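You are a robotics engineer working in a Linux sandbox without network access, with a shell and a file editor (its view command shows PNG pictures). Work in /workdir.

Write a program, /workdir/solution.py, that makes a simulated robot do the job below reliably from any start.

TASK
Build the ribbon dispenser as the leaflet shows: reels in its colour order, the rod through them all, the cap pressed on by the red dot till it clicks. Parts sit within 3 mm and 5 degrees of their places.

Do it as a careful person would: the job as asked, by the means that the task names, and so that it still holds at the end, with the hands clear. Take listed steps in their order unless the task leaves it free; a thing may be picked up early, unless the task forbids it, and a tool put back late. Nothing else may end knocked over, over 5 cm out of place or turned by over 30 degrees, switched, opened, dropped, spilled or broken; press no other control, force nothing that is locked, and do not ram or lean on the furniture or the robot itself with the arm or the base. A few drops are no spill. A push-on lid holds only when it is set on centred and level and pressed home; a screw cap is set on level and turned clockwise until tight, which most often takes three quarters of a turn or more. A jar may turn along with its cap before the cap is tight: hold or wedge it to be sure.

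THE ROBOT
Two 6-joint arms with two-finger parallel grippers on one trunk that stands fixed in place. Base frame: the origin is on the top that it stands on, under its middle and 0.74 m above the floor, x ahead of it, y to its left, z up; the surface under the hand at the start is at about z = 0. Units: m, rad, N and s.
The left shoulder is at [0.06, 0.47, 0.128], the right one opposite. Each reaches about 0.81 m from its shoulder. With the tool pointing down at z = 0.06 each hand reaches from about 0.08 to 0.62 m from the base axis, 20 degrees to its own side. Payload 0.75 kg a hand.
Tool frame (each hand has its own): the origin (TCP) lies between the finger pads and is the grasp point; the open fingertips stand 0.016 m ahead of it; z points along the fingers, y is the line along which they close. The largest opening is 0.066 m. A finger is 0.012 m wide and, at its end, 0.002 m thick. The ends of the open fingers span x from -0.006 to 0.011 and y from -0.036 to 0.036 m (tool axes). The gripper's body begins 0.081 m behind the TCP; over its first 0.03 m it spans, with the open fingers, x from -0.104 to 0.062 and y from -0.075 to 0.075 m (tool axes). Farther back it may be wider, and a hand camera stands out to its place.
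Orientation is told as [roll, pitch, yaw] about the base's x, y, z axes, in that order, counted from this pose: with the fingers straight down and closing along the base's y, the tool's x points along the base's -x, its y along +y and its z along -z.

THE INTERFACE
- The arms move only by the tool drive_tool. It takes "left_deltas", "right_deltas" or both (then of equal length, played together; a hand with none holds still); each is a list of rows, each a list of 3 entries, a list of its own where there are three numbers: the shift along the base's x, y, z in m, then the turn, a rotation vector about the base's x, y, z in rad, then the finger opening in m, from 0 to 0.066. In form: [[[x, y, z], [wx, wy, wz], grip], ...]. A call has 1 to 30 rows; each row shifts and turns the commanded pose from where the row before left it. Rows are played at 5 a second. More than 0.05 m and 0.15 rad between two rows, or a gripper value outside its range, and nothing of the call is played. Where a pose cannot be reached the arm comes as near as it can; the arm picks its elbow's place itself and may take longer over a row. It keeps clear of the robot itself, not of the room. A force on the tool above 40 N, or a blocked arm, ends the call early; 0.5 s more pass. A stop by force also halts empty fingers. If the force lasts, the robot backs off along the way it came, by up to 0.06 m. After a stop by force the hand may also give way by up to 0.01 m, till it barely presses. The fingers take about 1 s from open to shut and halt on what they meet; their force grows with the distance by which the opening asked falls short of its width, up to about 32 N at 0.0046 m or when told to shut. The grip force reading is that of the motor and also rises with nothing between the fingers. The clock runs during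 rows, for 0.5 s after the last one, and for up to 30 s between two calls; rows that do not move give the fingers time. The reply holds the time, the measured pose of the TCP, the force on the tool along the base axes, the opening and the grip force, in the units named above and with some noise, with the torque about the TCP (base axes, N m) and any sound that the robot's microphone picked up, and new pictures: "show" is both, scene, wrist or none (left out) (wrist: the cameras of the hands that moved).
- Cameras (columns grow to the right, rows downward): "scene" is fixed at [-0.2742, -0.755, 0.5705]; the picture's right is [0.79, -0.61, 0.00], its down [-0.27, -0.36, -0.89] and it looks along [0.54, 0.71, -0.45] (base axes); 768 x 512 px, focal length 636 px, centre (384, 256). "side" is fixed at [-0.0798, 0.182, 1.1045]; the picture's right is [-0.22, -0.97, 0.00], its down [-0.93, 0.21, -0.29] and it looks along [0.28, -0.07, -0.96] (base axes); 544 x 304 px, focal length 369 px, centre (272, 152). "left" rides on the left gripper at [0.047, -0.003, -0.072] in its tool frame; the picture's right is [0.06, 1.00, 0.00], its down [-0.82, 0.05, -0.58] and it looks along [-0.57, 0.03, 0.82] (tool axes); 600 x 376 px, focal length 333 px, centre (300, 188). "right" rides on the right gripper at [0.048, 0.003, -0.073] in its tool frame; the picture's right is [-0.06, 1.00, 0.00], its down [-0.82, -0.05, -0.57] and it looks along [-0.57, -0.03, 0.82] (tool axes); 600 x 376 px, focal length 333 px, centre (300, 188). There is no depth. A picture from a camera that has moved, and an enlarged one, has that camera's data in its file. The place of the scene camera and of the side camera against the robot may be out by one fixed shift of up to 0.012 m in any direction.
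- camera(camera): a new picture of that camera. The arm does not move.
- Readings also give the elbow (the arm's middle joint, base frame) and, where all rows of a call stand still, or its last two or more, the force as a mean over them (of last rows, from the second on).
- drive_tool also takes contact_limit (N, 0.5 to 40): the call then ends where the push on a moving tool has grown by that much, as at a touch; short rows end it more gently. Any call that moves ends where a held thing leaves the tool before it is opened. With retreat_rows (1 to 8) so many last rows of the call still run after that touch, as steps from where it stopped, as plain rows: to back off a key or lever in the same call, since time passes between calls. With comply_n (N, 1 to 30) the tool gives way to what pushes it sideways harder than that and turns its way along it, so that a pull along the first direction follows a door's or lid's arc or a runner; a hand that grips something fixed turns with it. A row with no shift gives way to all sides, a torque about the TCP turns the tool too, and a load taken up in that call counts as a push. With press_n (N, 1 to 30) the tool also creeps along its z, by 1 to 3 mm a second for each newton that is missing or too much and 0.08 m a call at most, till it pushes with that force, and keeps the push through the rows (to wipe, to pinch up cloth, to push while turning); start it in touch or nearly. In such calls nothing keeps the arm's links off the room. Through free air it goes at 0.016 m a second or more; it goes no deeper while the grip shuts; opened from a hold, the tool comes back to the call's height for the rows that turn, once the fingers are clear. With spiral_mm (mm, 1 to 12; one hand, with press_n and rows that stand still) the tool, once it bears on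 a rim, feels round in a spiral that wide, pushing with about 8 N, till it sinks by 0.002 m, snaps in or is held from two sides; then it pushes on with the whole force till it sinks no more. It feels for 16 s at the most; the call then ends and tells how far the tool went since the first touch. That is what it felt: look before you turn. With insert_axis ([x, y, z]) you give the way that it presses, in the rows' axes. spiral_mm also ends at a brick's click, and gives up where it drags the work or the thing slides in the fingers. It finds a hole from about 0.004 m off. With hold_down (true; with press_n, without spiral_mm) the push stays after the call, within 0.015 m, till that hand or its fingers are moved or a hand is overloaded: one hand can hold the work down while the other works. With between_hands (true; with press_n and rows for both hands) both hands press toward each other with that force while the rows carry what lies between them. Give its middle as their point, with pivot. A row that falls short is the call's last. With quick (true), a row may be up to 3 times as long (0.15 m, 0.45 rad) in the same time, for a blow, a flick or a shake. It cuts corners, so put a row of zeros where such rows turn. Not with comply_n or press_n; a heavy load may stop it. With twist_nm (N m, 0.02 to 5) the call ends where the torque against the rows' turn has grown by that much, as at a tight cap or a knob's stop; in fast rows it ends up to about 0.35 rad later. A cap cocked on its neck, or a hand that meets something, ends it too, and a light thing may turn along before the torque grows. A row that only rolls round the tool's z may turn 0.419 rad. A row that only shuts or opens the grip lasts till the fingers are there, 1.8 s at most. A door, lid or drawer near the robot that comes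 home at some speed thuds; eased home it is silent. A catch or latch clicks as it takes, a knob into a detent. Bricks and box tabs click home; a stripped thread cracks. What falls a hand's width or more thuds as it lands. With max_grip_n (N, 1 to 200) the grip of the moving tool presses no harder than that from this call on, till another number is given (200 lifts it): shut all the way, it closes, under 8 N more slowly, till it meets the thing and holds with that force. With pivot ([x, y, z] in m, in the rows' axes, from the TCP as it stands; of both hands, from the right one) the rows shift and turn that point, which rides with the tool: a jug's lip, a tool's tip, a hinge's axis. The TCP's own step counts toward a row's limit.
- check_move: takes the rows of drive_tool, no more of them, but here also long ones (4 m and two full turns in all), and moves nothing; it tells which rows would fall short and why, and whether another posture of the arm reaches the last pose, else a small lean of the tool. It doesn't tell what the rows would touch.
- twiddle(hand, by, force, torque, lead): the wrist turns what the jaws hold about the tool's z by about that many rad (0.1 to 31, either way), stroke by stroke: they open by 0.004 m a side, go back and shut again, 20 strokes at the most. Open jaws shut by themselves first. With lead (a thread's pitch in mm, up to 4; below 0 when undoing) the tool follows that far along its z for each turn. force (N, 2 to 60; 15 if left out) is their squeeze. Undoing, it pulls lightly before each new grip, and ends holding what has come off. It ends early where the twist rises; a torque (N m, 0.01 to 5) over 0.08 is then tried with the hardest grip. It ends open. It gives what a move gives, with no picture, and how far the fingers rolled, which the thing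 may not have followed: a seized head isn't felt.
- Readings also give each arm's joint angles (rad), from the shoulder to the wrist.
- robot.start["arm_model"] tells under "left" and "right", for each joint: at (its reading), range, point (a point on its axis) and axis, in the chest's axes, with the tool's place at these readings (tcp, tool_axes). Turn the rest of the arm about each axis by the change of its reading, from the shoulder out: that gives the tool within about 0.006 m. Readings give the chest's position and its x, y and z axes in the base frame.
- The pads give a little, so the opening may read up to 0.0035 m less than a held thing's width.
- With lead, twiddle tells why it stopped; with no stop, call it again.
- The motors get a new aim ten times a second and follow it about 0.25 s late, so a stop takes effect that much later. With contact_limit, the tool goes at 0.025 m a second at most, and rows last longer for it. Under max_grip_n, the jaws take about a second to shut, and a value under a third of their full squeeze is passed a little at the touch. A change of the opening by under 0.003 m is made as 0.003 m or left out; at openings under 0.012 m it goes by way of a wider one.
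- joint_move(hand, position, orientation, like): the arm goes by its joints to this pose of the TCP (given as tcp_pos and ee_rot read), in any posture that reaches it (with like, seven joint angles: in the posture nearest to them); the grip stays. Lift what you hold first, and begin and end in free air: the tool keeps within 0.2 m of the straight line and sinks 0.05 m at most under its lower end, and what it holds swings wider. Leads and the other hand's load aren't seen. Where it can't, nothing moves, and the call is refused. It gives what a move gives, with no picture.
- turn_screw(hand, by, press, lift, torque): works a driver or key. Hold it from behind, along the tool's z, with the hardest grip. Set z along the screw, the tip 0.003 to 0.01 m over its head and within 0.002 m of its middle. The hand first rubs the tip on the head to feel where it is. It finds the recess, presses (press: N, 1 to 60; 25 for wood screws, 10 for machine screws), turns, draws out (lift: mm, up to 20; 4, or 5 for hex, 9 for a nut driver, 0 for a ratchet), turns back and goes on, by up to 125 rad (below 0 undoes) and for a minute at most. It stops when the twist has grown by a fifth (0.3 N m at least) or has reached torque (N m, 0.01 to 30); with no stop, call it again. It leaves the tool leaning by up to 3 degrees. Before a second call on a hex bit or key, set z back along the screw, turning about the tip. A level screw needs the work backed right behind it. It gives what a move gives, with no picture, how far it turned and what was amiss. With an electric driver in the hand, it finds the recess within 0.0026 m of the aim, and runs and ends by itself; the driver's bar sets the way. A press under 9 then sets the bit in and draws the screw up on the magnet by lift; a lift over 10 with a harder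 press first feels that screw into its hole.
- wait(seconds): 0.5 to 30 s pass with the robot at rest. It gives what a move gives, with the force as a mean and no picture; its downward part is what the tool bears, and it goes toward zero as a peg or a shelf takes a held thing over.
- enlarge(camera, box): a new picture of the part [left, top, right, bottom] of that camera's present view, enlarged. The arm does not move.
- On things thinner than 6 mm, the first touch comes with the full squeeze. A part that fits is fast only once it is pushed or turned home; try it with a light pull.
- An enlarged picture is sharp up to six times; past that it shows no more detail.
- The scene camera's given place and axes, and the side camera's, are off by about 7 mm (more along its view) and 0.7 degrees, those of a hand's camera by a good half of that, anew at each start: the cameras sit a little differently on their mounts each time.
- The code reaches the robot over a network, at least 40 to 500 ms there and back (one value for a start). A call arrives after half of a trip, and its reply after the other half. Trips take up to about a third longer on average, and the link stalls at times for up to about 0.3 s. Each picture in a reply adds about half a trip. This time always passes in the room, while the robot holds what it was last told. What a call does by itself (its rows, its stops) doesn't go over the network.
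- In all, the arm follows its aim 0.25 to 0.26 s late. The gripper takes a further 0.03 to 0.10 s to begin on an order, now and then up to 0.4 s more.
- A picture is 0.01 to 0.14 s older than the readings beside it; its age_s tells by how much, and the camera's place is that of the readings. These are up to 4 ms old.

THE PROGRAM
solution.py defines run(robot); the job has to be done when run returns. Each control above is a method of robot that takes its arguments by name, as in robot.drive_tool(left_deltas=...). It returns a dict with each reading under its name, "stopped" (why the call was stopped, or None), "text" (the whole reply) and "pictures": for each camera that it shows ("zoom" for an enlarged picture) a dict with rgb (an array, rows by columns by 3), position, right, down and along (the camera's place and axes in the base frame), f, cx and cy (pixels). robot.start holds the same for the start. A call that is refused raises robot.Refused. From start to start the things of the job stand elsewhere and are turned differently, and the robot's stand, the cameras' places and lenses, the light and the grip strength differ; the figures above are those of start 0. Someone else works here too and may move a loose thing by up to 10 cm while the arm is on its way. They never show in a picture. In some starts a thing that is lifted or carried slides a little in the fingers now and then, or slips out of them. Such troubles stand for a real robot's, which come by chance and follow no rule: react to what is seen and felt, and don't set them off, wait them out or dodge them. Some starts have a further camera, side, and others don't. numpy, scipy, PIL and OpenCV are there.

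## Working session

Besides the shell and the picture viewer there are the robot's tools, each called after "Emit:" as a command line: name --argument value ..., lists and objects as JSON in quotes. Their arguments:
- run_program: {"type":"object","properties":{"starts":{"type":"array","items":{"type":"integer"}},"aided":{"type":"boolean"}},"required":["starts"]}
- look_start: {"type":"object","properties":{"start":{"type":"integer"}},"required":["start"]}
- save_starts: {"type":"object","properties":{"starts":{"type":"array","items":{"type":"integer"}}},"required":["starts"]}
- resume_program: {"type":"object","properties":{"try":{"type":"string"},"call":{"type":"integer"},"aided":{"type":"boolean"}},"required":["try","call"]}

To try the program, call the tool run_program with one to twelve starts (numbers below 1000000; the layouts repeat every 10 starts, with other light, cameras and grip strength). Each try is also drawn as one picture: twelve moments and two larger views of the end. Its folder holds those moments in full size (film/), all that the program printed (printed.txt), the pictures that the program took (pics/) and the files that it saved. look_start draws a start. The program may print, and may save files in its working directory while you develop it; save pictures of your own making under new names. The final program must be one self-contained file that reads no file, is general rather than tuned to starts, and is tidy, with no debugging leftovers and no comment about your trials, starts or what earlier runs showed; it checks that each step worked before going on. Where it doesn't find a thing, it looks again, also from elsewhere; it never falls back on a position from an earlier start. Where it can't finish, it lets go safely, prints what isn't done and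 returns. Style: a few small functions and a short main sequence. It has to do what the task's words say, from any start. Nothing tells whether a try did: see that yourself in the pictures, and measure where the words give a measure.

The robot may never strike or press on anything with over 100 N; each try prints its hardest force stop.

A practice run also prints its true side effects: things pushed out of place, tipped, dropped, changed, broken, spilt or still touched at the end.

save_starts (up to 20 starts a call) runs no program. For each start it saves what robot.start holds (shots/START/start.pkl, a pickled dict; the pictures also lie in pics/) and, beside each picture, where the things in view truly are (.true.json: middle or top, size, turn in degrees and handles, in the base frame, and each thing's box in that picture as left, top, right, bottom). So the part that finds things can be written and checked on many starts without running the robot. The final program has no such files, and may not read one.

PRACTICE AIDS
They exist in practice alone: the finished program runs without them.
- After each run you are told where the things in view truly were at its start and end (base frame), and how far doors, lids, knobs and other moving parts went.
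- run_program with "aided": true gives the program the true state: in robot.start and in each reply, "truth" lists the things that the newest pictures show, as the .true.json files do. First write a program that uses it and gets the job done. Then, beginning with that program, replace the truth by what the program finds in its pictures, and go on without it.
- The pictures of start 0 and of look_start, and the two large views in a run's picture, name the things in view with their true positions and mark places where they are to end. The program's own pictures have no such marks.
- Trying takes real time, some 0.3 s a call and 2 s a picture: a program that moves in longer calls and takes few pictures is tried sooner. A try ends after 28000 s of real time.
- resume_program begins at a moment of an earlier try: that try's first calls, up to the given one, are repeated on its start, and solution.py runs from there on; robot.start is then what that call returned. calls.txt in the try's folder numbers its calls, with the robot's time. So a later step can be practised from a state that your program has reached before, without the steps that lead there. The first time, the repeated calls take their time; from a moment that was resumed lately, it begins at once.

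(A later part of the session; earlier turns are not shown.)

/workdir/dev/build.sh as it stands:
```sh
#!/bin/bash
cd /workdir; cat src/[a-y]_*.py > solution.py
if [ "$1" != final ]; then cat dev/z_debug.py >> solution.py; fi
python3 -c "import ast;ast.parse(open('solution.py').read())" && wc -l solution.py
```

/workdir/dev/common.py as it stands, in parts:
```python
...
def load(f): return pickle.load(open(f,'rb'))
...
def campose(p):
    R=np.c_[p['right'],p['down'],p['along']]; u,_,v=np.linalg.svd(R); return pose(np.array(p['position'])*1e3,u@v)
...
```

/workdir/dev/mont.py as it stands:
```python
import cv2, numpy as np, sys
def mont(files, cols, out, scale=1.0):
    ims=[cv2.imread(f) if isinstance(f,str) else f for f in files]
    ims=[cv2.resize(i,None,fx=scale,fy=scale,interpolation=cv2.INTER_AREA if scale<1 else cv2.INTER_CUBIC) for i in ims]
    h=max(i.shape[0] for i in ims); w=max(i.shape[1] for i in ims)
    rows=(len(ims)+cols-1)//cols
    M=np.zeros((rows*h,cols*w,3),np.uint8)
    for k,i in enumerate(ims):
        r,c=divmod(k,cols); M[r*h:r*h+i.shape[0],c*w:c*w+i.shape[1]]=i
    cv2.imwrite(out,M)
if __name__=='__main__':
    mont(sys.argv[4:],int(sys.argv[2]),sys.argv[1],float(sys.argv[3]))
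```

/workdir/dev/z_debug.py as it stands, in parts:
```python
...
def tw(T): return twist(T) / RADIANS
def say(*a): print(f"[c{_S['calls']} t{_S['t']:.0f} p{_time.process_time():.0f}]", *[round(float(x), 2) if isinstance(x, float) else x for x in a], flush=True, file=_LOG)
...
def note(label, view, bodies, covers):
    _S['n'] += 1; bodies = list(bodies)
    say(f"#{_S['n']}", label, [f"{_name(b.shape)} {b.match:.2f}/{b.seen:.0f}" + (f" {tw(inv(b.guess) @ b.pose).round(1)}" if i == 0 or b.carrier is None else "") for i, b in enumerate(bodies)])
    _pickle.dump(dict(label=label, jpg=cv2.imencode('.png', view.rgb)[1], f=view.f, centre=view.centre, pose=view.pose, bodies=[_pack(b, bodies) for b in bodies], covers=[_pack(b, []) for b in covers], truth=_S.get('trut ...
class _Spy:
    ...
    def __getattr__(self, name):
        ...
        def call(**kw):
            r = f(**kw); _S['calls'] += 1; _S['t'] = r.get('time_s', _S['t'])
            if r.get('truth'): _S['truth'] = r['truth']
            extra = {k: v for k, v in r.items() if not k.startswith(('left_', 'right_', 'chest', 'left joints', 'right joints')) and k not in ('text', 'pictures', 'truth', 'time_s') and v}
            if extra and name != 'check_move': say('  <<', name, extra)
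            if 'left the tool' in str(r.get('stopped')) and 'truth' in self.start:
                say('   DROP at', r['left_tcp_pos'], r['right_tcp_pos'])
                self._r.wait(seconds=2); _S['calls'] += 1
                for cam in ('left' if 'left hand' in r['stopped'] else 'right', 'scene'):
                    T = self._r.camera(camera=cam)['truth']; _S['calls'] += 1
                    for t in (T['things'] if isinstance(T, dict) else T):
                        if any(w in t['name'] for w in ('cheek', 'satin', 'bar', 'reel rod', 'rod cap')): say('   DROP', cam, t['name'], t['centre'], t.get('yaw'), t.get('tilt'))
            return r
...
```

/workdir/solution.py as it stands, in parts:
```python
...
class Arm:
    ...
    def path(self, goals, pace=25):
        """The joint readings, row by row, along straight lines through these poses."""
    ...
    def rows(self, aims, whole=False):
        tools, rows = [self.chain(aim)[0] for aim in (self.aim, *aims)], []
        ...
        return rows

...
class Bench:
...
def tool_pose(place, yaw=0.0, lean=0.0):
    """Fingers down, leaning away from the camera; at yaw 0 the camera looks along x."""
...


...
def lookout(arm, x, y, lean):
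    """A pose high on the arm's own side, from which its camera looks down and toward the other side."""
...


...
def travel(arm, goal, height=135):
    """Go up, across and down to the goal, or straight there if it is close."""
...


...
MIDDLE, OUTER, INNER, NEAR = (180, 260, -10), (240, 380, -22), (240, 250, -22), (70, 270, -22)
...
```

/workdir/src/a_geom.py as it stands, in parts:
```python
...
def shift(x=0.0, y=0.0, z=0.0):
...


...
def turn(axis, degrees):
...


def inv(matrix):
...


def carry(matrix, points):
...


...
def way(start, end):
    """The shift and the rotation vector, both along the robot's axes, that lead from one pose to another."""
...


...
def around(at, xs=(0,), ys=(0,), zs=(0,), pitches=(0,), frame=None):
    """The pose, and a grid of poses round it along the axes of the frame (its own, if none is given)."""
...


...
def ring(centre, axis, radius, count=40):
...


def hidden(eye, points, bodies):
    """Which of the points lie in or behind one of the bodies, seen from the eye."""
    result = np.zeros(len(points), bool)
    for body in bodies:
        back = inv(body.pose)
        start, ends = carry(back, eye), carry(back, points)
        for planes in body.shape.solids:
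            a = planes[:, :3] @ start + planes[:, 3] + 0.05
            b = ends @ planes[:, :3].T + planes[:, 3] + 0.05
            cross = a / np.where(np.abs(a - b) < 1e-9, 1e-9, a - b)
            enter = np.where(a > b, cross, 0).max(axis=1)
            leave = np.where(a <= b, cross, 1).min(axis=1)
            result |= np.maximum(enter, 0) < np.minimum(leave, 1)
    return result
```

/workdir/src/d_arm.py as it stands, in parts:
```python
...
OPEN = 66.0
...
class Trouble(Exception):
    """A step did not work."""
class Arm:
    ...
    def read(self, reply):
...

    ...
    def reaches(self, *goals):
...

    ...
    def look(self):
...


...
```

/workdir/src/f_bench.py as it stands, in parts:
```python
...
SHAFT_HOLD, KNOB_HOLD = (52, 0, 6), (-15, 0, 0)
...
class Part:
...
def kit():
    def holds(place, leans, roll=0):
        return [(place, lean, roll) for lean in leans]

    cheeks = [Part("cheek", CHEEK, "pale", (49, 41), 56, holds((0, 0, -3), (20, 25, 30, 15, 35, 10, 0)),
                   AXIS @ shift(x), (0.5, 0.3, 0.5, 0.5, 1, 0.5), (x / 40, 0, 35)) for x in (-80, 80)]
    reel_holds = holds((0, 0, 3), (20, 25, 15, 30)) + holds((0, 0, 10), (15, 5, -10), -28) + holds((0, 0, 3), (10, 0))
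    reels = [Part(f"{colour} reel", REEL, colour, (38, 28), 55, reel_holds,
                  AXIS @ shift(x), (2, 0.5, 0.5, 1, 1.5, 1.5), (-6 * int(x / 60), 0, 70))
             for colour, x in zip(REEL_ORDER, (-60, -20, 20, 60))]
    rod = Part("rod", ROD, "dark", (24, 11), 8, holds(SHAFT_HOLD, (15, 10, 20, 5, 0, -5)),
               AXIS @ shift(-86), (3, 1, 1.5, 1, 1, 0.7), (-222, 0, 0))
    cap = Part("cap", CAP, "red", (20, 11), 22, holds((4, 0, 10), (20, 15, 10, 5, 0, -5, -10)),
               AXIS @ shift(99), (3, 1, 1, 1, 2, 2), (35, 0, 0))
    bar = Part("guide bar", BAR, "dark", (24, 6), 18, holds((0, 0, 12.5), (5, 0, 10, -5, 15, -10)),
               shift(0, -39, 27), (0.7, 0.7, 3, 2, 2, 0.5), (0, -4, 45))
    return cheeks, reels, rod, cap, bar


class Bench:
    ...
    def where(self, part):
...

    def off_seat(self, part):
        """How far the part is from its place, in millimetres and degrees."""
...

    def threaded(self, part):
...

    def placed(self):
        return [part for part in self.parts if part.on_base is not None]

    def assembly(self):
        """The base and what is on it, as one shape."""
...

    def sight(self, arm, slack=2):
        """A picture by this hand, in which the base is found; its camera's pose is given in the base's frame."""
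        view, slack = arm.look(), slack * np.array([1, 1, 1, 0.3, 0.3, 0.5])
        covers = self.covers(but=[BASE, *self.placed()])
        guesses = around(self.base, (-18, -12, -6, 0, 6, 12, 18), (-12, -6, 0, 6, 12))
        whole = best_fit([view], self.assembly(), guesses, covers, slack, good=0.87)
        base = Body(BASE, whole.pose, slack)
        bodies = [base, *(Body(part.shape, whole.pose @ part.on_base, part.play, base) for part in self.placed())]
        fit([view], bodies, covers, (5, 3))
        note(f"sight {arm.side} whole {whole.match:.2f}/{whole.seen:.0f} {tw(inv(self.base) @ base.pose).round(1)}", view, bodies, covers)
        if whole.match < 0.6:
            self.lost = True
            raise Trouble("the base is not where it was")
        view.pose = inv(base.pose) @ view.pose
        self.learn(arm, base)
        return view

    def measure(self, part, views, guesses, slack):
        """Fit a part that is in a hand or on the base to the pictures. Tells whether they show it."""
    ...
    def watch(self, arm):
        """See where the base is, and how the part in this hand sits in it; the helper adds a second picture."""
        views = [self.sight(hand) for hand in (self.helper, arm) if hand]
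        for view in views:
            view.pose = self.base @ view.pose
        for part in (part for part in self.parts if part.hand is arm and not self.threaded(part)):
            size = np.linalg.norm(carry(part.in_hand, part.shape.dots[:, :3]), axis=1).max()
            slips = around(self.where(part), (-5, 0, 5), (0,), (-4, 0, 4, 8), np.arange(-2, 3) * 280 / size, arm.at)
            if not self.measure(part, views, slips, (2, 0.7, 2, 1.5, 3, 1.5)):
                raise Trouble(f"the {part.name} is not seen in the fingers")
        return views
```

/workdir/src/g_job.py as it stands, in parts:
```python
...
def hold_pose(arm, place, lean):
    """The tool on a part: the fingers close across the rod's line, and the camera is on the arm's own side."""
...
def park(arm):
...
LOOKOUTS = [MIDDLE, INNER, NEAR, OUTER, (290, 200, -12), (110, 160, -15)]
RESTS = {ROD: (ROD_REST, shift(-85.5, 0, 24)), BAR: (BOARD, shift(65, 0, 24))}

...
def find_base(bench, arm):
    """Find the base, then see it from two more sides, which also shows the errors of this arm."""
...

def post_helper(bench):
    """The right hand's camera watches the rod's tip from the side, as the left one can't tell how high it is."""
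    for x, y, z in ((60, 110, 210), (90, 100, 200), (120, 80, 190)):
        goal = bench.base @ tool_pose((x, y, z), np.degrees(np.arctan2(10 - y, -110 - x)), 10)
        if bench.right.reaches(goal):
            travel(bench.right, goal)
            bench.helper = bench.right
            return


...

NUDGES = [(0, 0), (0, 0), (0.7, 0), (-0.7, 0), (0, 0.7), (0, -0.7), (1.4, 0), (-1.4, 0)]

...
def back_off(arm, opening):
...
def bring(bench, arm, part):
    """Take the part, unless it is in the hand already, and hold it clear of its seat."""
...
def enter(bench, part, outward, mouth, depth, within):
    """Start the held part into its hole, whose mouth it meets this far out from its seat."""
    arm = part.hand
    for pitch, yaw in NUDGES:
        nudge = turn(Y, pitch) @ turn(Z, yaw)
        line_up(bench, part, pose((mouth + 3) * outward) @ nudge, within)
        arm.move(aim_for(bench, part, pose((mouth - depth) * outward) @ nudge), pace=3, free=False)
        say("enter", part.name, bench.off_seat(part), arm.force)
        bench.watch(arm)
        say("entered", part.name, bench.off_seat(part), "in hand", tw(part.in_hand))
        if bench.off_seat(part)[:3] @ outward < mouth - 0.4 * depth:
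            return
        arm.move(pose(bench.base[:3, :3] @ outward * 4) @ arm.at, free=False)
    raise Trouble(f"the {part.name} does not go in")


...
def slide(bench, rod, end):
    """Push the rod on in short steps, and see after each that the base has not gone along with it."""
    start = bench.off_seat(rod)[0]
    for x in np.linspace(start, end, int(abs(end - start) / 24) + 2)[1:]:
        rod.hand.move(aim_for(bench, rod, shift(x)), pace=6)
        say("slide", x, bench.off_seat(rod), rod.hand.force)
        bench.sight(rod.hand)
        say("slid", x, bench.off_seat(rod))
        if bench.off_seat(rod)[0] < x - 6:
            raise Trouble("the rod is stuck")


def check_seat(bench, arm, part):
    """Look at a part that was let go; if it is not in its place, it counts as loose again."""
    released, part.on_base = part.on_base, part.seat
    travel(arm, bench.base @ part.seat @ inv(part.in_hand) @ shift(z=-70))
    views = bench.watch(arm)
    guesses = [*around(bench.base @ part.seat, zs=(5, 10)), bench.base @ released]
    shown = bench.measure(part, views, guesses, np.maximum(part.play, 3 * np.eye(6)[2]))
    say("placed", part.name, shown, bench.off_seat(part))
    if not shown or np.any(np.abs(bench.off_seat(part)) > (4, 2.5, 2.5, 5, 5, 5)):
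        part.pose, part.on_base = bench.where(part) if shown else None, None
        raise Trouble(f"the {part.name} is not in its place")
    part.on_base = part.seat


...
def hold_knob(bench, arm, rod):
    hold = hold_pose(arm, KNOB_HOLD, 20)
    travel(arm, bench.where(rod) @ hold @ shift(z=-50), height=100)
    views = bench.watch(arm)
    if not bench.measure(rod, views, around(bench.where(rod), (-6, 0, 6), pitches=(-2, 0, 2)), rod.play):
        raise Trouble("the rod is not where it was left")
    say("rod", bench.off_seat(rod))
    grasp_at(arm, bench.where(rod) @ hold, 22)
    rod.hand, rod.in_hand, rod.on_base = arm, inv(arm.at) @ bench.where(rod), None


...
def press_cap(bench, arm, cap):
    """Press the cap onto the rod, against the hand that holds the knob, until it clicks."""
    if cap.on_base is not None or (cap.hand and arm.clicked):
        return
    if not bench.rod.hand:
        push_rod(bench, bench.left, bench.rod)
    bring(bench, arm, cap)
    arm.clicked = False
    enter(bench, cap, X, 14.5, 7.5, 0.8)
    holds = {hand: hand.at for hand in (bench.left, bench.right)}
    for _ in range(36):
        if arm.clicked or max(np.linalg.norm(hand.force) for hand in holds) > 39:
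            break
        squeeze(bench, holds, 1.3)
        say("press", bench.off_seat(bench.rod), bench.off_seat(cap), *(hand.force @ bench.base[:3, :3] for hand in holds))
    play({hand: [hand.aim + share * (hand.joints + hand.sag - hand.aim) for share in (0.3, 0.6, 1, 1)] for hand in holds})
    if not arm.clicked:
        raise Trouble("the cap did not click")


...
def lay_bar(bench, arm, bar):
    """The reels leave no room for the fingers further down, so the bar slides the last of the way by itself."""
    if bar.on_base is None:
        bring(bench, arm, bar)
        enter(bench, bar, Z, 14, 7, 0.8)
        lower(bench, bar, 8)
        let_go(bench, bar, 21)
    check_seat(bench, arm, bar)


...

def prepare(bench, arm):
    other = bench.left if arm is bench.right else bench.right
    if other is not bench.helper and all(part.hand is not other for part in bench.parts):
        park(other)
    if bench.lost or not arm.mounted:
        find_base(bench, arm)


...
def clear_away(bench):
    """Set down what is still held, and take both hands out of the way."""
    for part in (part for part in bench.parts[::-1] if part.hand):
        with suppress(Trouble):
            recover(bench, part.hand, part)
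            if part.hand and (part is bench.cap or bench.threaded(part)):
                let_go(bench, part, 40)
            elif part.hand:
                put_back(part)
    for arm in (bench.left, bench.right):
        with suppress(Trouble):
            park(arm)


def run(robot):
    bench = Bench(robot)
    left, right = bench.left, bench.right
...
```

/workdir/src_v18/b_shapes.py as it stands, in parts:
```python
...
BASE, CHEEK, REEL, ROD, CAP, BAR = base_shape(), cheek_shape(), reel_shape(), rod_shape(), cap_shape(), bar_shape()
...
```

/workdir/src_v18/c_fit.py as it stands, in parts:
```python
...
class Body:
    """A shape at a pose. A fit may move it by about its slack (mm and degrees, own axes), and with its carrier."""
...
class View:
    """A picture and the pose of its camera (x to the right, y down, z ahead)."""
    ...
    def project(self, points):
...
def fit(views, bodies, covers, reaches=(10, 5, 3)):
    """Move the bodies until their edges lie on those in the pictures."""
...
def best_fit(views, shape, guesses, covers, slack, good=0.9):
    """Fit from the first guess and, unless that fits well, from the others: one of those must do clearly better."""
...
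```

```bash
cd /workdir; cat src/[a-y]_*.py > solution.py; cat >> solution.py <<'E'

def run(robot):
    bench = Bench(robot); arm = bench.left
    travel(arm, lookout(arm, *NEAR))
    for x, y, z, yaw in [(0, 200, 105, -60), (0, 160, 105, -60), (0, 130, 105, -60), (0, 100, 105, -60), (0, 60, 105, -60), (-33, 89, 105, -45), (21, 127, 105, -65), (-60, 180, 105, -45), (-60, 140, 105, -45), (-100, 140, 105, -30), (-100, 200, 105, -30)]:
        g = tool_pose((x, y, z), yaw, 25)
        try: rows = arm.rows([arm.path([g])[-1]], whole=True)
        except Trouble as e: print(x, y, e); continue
        print(x, y, yaw, robot.check_move(left_deltas=rows)['text'][:400])
    travel(arm, tool_pose((20, 250, 135), -90, 25))
    robot.camera(camera='left')
    print(arm.limits)
E
```

```text
(no output)
```

Emit:
run_program --starts '[30]' --aided true

```text
start 30: the program ran to its end; ended at 18 s after 16 calls; force stops 0; side effects: none; picture: runs/020_start30/film.png
truly, at the start (base frame, m): dispenser base middle [0.202, 0.037, 0.018], turned -94.0 degrees; dispenser cheek middle [0.211, -0.124, 0.043], turned -104.0 degrees; dispenser cheek middle [0.196, -0.182, 0.043], turned -104.0 degrees; red satin reel middle [0.249, 0.284, 0.038], turned -61.0 degrees; yellow satin reel middle [0.19, 0.389, 0.038], turned -61.0 degrees; green satin reel middle [0.278, 0.232, 0.038], turned -61.0 degrees; blue satin reel middle [0.219, 0.336, 0.038], turned -61.0 degrees; guide bar middle [0.171, -0.279, 0.024], turned -104.0 degrees; reel rod middle [0.029, 0.167, 0.024], turned 10.0 degrees; red rod cap middle [-0.001, -0.175, 0.02], turned 123.0 degrees; reel cradle middle [0.234, 0.31, 0.008], turned -61.0 degrees; orange overlock cone middle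 [0.53, 0.505, 0.051], turned -90.0 degrees; teal overlock cone middle [0.55, 0.58, 0.051], turned -90.0 degrees; leaflet middle [0.47, 0.051, 0.133], turned -88.0 degrees; parts board middle [0.188, -0.216, 0.009], turned -104.0 degrees; rod rest middle [0.03, 0.163, 0.012], turned -80.0 degrees
truly, at the end (base frame, m): dispenser base middle [0.202, 0.037, 0.018], turned -94.0 degrees; dispenser cheek middle [0.211, -0.124, 0.043], turned -104.0 degrees; dispenser cheek middle [0.196, -0.182, 0.043], turned -104.0 degrees; red satin reel middle [0.249, 0.284, 0.038], turned -61.0 degrees; yellow satin reel middle [0.19, 0.389, 0.038], turned -61.0 degrees; green satin reel middle [0.278, 0.232, 0.038], turned -61.0 degrees; blue satin reel middle [0.219, 0.336, 0.038], turned -61.0 degrees; guide bar middle [0.171, -0.279, 0.024], turned -104.0 degrees; reel rod middle [0.029, 0.167, 0.024], turned 10.0 degrees; red rod cap middle [-0.001, -0.175, 0.02], turned 123.0 degrees; rod rest middle [0.03, 0.163, 0.012], turned -80.0 degrees; reel cradle middle [0.234, 0.31, 0.008], turned -61.0 degrees; parts board middle [0.188, -0.216, 0.009], turned -104.0 degrees; cap rest middle [-0.001, -0.175, 0.006], turned -57.0 degrees
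0 200 -60 every row is in reach
0 160 -60 every row is in reach
0 130 -60 every row is in reach
0 100 -60 every row is in reach
0 60 -60 every row is in reach
-33 89 -45 every row is in reach
21 127 -65 every row is in reach
-60 180 -45 every row is in reach
-60 140 -45 every row is in reach
-100 140 -30 every row is in reach
-100 200 -30 every row is in reach
[[-3.05433  3.05433]
 [-1.81514  1.22173]
 [ 0.03491  3.10669]
 [-3.05433  3.05433]
 [-1.8326   2.19911]
 [-3.05433  3.05433]]
```

```bash
cd /workdir/dev; ls ../shots | head -30 | tr '\n' ' '; cat > t_mast.py <<'E'
from common import *
import json
for s in range(10):
    f=sorted(glob.glob(f'/workdir/shots/{s}/pics/*scene.true.json'))[0]; T=json.load(open(f)); T=T['things'] if isinstance(T,dict) else T
    b=[t for t in T if t['name']=='dispenser base'][0]
    B=shift(*(1e3*np.array(b['centre'][:2])))@turn(Z,b['yaw'])
    print(s,B[:2,3],b['yaw'],'bar',carry(B,(0,-39,0))[:2],'mast in base',carry(inv(B),(0,0,0))[:2])
st=load('/workdir/shots/0/start.pkl')
ims=[]
for cam in ('scene','side'):
    p=st['pictures'][cam]; v=View(p,campose(p)); im=np.ascontiguousarray(v.rgb[...,::-1]); k=1.5 if cam=='scene' else 2
    im=cv2.resize(im,None,fx=k,fy=k)
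    for z,r in ((0,50),(40,50),(100,20),(200,20),(300,20),(400,20)):
        for q in v.project(ring(np.array([0,0,z]),Z,r)): cv2.circle(im,(int(q[0]*k),int(q[1]*k)),1,(0,255,0),-1)
    ims.append(im)
cv2.imwrite('m1.png',np.vstack([ims[0],cv2.resize(ims[1],(ims[0].shape[1],int(ims[1].shape[0]*ims[0].shape[1]/ims[1].shape[1])))]))
E
python3 t_mast.py
```

```text
0 1 10 11 12 13 14 15 16 17 18 19 2 3 4 5 6 7 8 9 0 [202.  37.] -94.0 bar [163.1   39.72] mast in base [  51.   -198.93]
1 [183. -87.] -89.0 bar [144.01 -87.68] mast in base [ -90.18 -181.45]
2 [149. -46.] -107.0 bar [111.7 -34.6] mast in base [  -0.43 -155.94]
3 [176. -60.] -63.0 bar [141.25 -77.71] mast in base [-133.36 -129.58]
4 [173. -49.] -73.0 bar [135.7 -60.4] mast in base [ -97.44 -151.11]
5 [202. -45.] -58.0 bar [168.93 -65.67] mast in base [-145.21 -147.46]
6 [181.  62.] -87.0 bar [142.05  59.96] mast in base [  52.44 -184.  ]
7 [204. -39.] -83.0 bar [165.29 -43.75] mast in base [ -63.57 -197.73]
8 [143.  23.] -75.0 bar [105.33  12.91] mast in base [ -14.79 -144.08]
9 [206.  63.] -101.0 bar [167.72  70.44] mast in base [ 101.15 -190.19]
```

View /workdir/dev/m1.png

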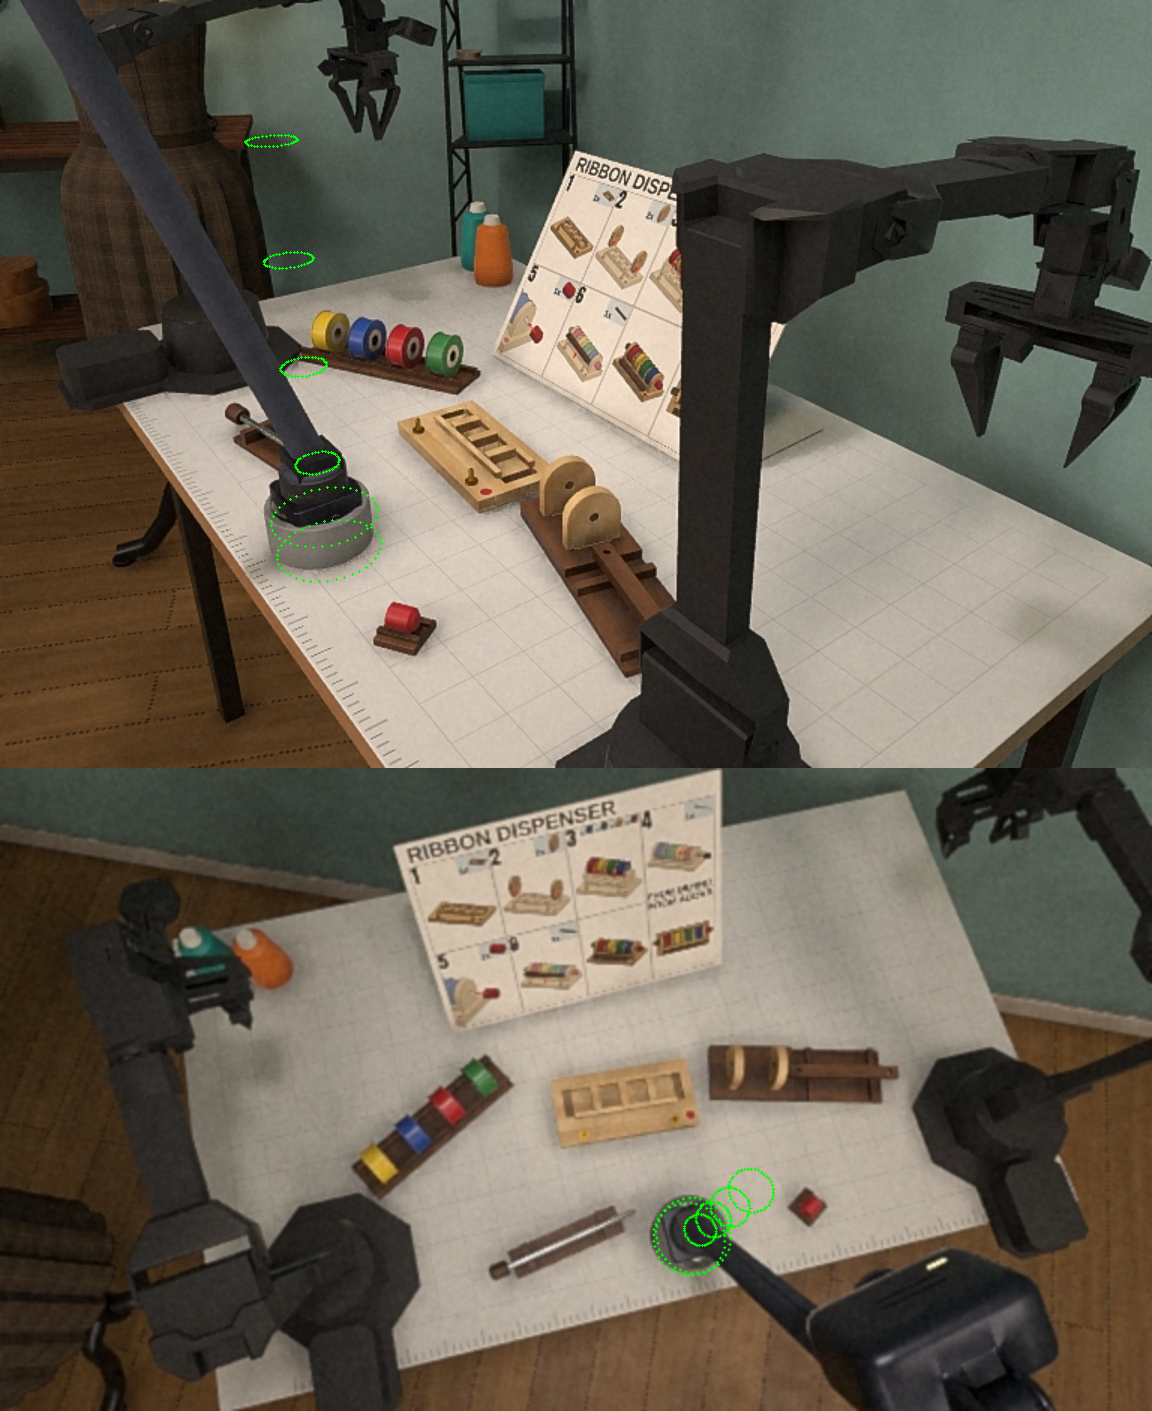

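```bash
cd /workdir; cp -r src src_v19; python3 - <<'E'
import re
def sub(f,a,b):
    s=open(f).read(); assert s.count(a)==1,(f,a,s.count(a)); open(f,'w').write(s.replace(a,b))
A,F,G='src/a_geom.py','src/f_bench.py','src/g_job.py'
sub(A,"""            result |= np.maximum(enter, 0) < np.minimum(leave, 1)""","""            result |= (0 < enter) & (enter < np.minimum(leave, 1))""")
sub(F,'''    def sight(self, arm, slack=2):
        """A picture by this hand, in which the base is found; its camera's pose is given in the base's frame."""
        view, slack = arm.look(), slack * np.array([1, 1, 1, 0.3, 0.3, 0.5])
        covers = self.covers(but=[BASE, *self.placed()])
        guesses = around(self.base, (-18, -12, -6, 0, 6, 12, 18), (-12, -6, 0, 6, 12))
        whole = best_fit([view], self.assembly(), guesses, covers, slack, good=0.87)
        base = Body(BASE, whole.pose, slack)
        bodies = [base, *(Body(part.shape, whole.pose @ part.on_base, part.play, base) for part in self.placed())]
        fit([view], bodies, covers, (5, 3))
        note(f"sight {arm.side} whole {whole.match:.2f}/{whole.seen:.0f} {tw(inv(self.base) @ base.pose).round(1)}", view, bodies, covers)
        if whole.match < 0.6:
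            self.lost = True
            raise Trouble("the base is not where it was")
        view.pose = inv(base.pose) @ view.pose
''','''    def sight(self, arm, slack=2, sweep=True):
        """A picture by this hand, in which the base is found; its camera's pose is given in the base's frame."""
        view, slack, at = arm.look(), slack * np.array([1, 1, 1, 0.3, 0.3, 0.5]), self.base
        covers = self.covers(but=[BASE, *self.placed()])
        if sweep:
            guesses = around(at, (-18, -12, -6, 0, 6, 12, 18), (-12, -6, 0, 6, 12))
            whole = best_fit([view], self.assembly(), guesses, covers, slack, good=0.87)
            say(f"   whole {whole.match:.2f}/{whole.seen:.0f}")
            if whole.match < 0.6:
                note("lost", view, [whole], covers)
                self.lost = True
                raise Trouble("the base is not where it was")
            at = whole.pose
        base = Body(BASE, at, slack)
        bodies = [base, *(Body(part.shape, at @ part.on_base, part.play, base) for part in self.placed())]
        fit([view], bodies, covers, (5, 3) if sweep else (10, 5, 3))
        note(f"sight {arm.side} {tw(inv(self.base) @ base.pose).round(1)}", view, bodies, covers)
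        view.pose = inv(base.pose) @ view.pose
''')
sub(F,"""        views = [self.sight(hand) for hand in (self.helper, arm) if hand]
""","""        views = [self.sight(self.helper), self.sight(arm, sweep=False)] if self.helper else [self.sight(arm)]
""")
sub(F,"holds((4, 0, 10), (20, 15","holds((4, 0, 12.5), (20, 15")
sub(F,"holds((0, 0, 12.5), (5, 0, 10, -5, 15, -10))","holds((0, 0, 13.5), (5, 0, 10, -5, 15, -10))")
sub(F,'''    def placed(self):''','''    def other(self, arm):
        return self.left if arm is self.right else self.right

    def held(self, arm):
        return next((part for part in self.parts if part.hand is arm), None)

    def placed(self):''')
sub(F,'''        for part in (part for part in self.parts if part.hand is arm and not self.threaded(part)):
''','''        part = self.held(arm)
        if part and not self.threaded(part):
''')
sub(G,'''def post_helper(bench):
    """The right hand's camera watches the rod's tip from the side, as the left one can't tell how high it is."""
    for x, y, z in ((60, 110, 210), (90, 100, 200), (120, 80, 190)):
        goal = bench.base @ tool_pose((x, y, z), np.degrees(np.arctan2(10 - y, -110 - x)), 10)
        if bench.right.reaches(goal):
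            travel(bench.right, goal)
            bench.helper = bench.right
            return
''','''def post_helper(bench, arm):
    """Have this hand's camera watch from aside: the far end of a long part is hard to judge from the hand on it."""
    target, distance, height, yaws = POSTS[arm.side]
    for yaw in yaws if bench.helper is None else ():
        goal = bench.base @ shift(*target) @ turn(Z, yaw) @ tool_pose((-distance, 0, height), 0, 10)
        if np.linalg.norm(goal[:2, 3] - MAST) > 130 and arm.reaches(goal):
            travel(arm, goal)
            say("helper", arm.side, yaw, goal[:3, 3])
            bench.helper = arm
            return
''')
sub(G,'''RESTS = {''','''POSTS = {"right": ((-110, 10), 210, 205, (210, 204, 197, 190)), "left": ((-45, -39), 200, 170, (45, 35, 25, 15, 5, -5))}
MAST = (-50, 0)
RESTS = {''')
sub(G,"        post_helper(bench)\n","        post_helper(bench, bench.other(arm))\n")
sub(G,'''    hold = hold_pose(arm, KNOB_HOLD, 20)
''','''    hold = hold_pose(arm, KNOB_HOLD, 20)
    post_helper(bench, bench.other(arm))
''')
sub(G,"around(bench.where(rod), (-6, 0, 6), pitches","around(bench.where(rod), range(-18, 19, 6), pitches")
sub(G,"        bench.sight(rod.hand)\n","        bench.watch(rod.hand)\n")
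sub(G,'''    if bar.on_base is None:
        bring(bench, arm, bar)
        enter(bench, bar, Z, 14, 7, 0.8)
''','''    post_helper(bench, bench.other(arm))
    if bar.on_base is None:
        bring(bench, arm, bar)
        enter(bench, bar, Z, 14, 6.5, 0.8)
''')
sub(G,"NUDGES = [(0, 0), (0, 0), (0.7, 0), (-0.7, 0), (0, 0.7), (0, -0.7), (1.4, 0), (-1.4, 0)]","NUDGES = [(0, 0), (0, 0), (0.7, 0), (-0.7, 0), (0, 0.7), (0, -0.7), (1.4, 0), (-1.4, 0)]")
sub(G,'''    for pitch, yaw in NUDGES:
        nudge = turn(Y, pitch) @ turn(Z, yaw)
''','''    for pitch, yaw in NUDGES:
        nudge = shift(-pitch) @ turn(Y, pitch) @ turn(Z, yaw)
''')
sub(G,'''    released, part.on_base = part.on_base, part.seat
    travel(arm, bench.base @ part.seat @ inv(part.in_hand) @ shift(z=-70))
    views = bench.watch(arm)
    guesses = [*around(bench.base @ part.seat, zs=(5, 10)), bench.base @ released]
    shown = bench.measure(part, views, guesses, np.maximum(part.play, 3 * np.eye(6)[2]))
    say("placed", part.name, shown, bench.off_seat(part))
    if not shown or np.any(np.abs(bench.off_seat(part)) > (4, 2.5, 2.5, 5, 5, 5)):
        part.pose, part.on_base = bench.where(part) if shown else None, None
        raise Trouble(f"the {part.name} is not in its place")
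    part.on_base = part.seat
''','''    released = part.on_base
    for distance in (70, 45):
        part.on_base = part.seat
        travel(arm, bench.base @ part.seat @ inv(part.in_hand) @ shift(z=-distance))
        views = bench.watch(arm)
        guesses = [*around(bench.base @ part.seat, zs=(5, 10)), bench.base @ released]
        shown = bench.measure(part, views, guesses, np.maximum(part.play, 3 * np.eye(6)[2]))
        say("placed", part.name, shown, bench.off_seat(part))
        if shown and np.all(np.abs(bench.off_seat(part)) < (3.5, 2.5, 2.5, 4, 4, 4)):
            part.on_base = part.seat
            return
    part.pose, part.on_base = bench.where(part) if shown else None, None
    raise Trouble(f"the {part.name} is not in its place")
''')
sub(G,'''    other = bench.left if arm is bench.right else bench.right
    if other is not bench.helper and all(part.hand is not other for part in bench.parts):
        park(other)
    if bench.lost or not arm.mounted:
        find_base(bench, arm)
''','''    """Know where the base is (an empty hand has to look for it), and get the idle hand out of the way."""
    if bench.lost or not arm.mounted:
        bench.helper, finder = None, bench.other(arm) if bench.held(arm) else arm
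        make_room(bench, finder)
        find_base(bench, finder)
    make_room(bench, arm)
''')
sub(G,'''def prepare(bench, arm):''','''def make_room(bench, arm):
    other = bench.other(arm)
    if other is not bench.helper and not bench.threaded(bench.held(other)):
        park(other)


def prepare(bench, arm):''')
sub(G,'''    for arm in (bench.left, bench.right):
        with suppress(Trouble):
            park(arm)
''','''    for arm in (bench.left, bench.right):
        with suppress(Trouble):
            if arm.at[2, 3] < 100:
                back_off(arm, min(OPEN, arm.opening + 20))
        with suppress(Trouble):
            park(arm)
''')
E
dev/build.sh; sed -n '/^def hidden/,/return result/p' src/a_geom.py
```

```text
1294 solution.py
def hidden(eye, points, bodies):
    """Which of the points lie in or behind one of the bodies, seen from the eye."""
    result = np.zeros(len(points), bool)
    for body in bodies:
        back = inv(body.pose)
        start, ends = carry(back, eye), carry(back, points)
        for planes in body.shape.solids:
            a = planes[:, :3] @ start + planes[:, 3] + 0.05
            b = ends @ planes[:, :3].T + planes[:, 3] + 0.05
            cross = a / np.where(np.abs(a - b) < 1e-9, 1e-9, a - b)
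            enter = np.where(a > b, cross, 0).max(axis=1)
            leave = np.where(a <= b, cross, 1).min(axis=1)
            result |= (0 < enter) & (enter < np.minimum(leave, 1))
    return result
```

```bash
cd /workdir; python3 - <<'E'
def sub(f,a,b):
    s=open(f).read(); assert s.count(a)==1,(f,a,s.count(a)); open(f,'w').write(s.replace(a,b))
G='src/g_job.py'
sub(G,'''    bring(bench, arm, cap)
    arm.clicked = False
''','''    arm.clicked = False
    bring(bench, arm, cap)
''')
E
sed -i "s/if extra and name != 'check_move'/extra.pop('stops so far', None)\n            if extra and name != 'check_move'/" dev/z_debug.py; grep -h "stops so far" runs/019_start38/log.txt | head -2; dev/build.sh
```

```text
[c372 t631 p94]   << drive_tool {'stopped': 'stopped in row 2 (right hand): the force on the tool passed its limit at 40 N (the readings are from after the stop); the commanded pose is now the measured one', 'stops so far': '1, the hardest at 40 N', 'stopped in row 2 (right hand)': 'the force on the tool passed its limit at 40 N (the readings are from after the stop); the commanded pose is now the measured one'}
[c373 t632 p94]   << drive_tool {'stops so far': '1, the hardest at 40 N'}
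1295 solution.py
```

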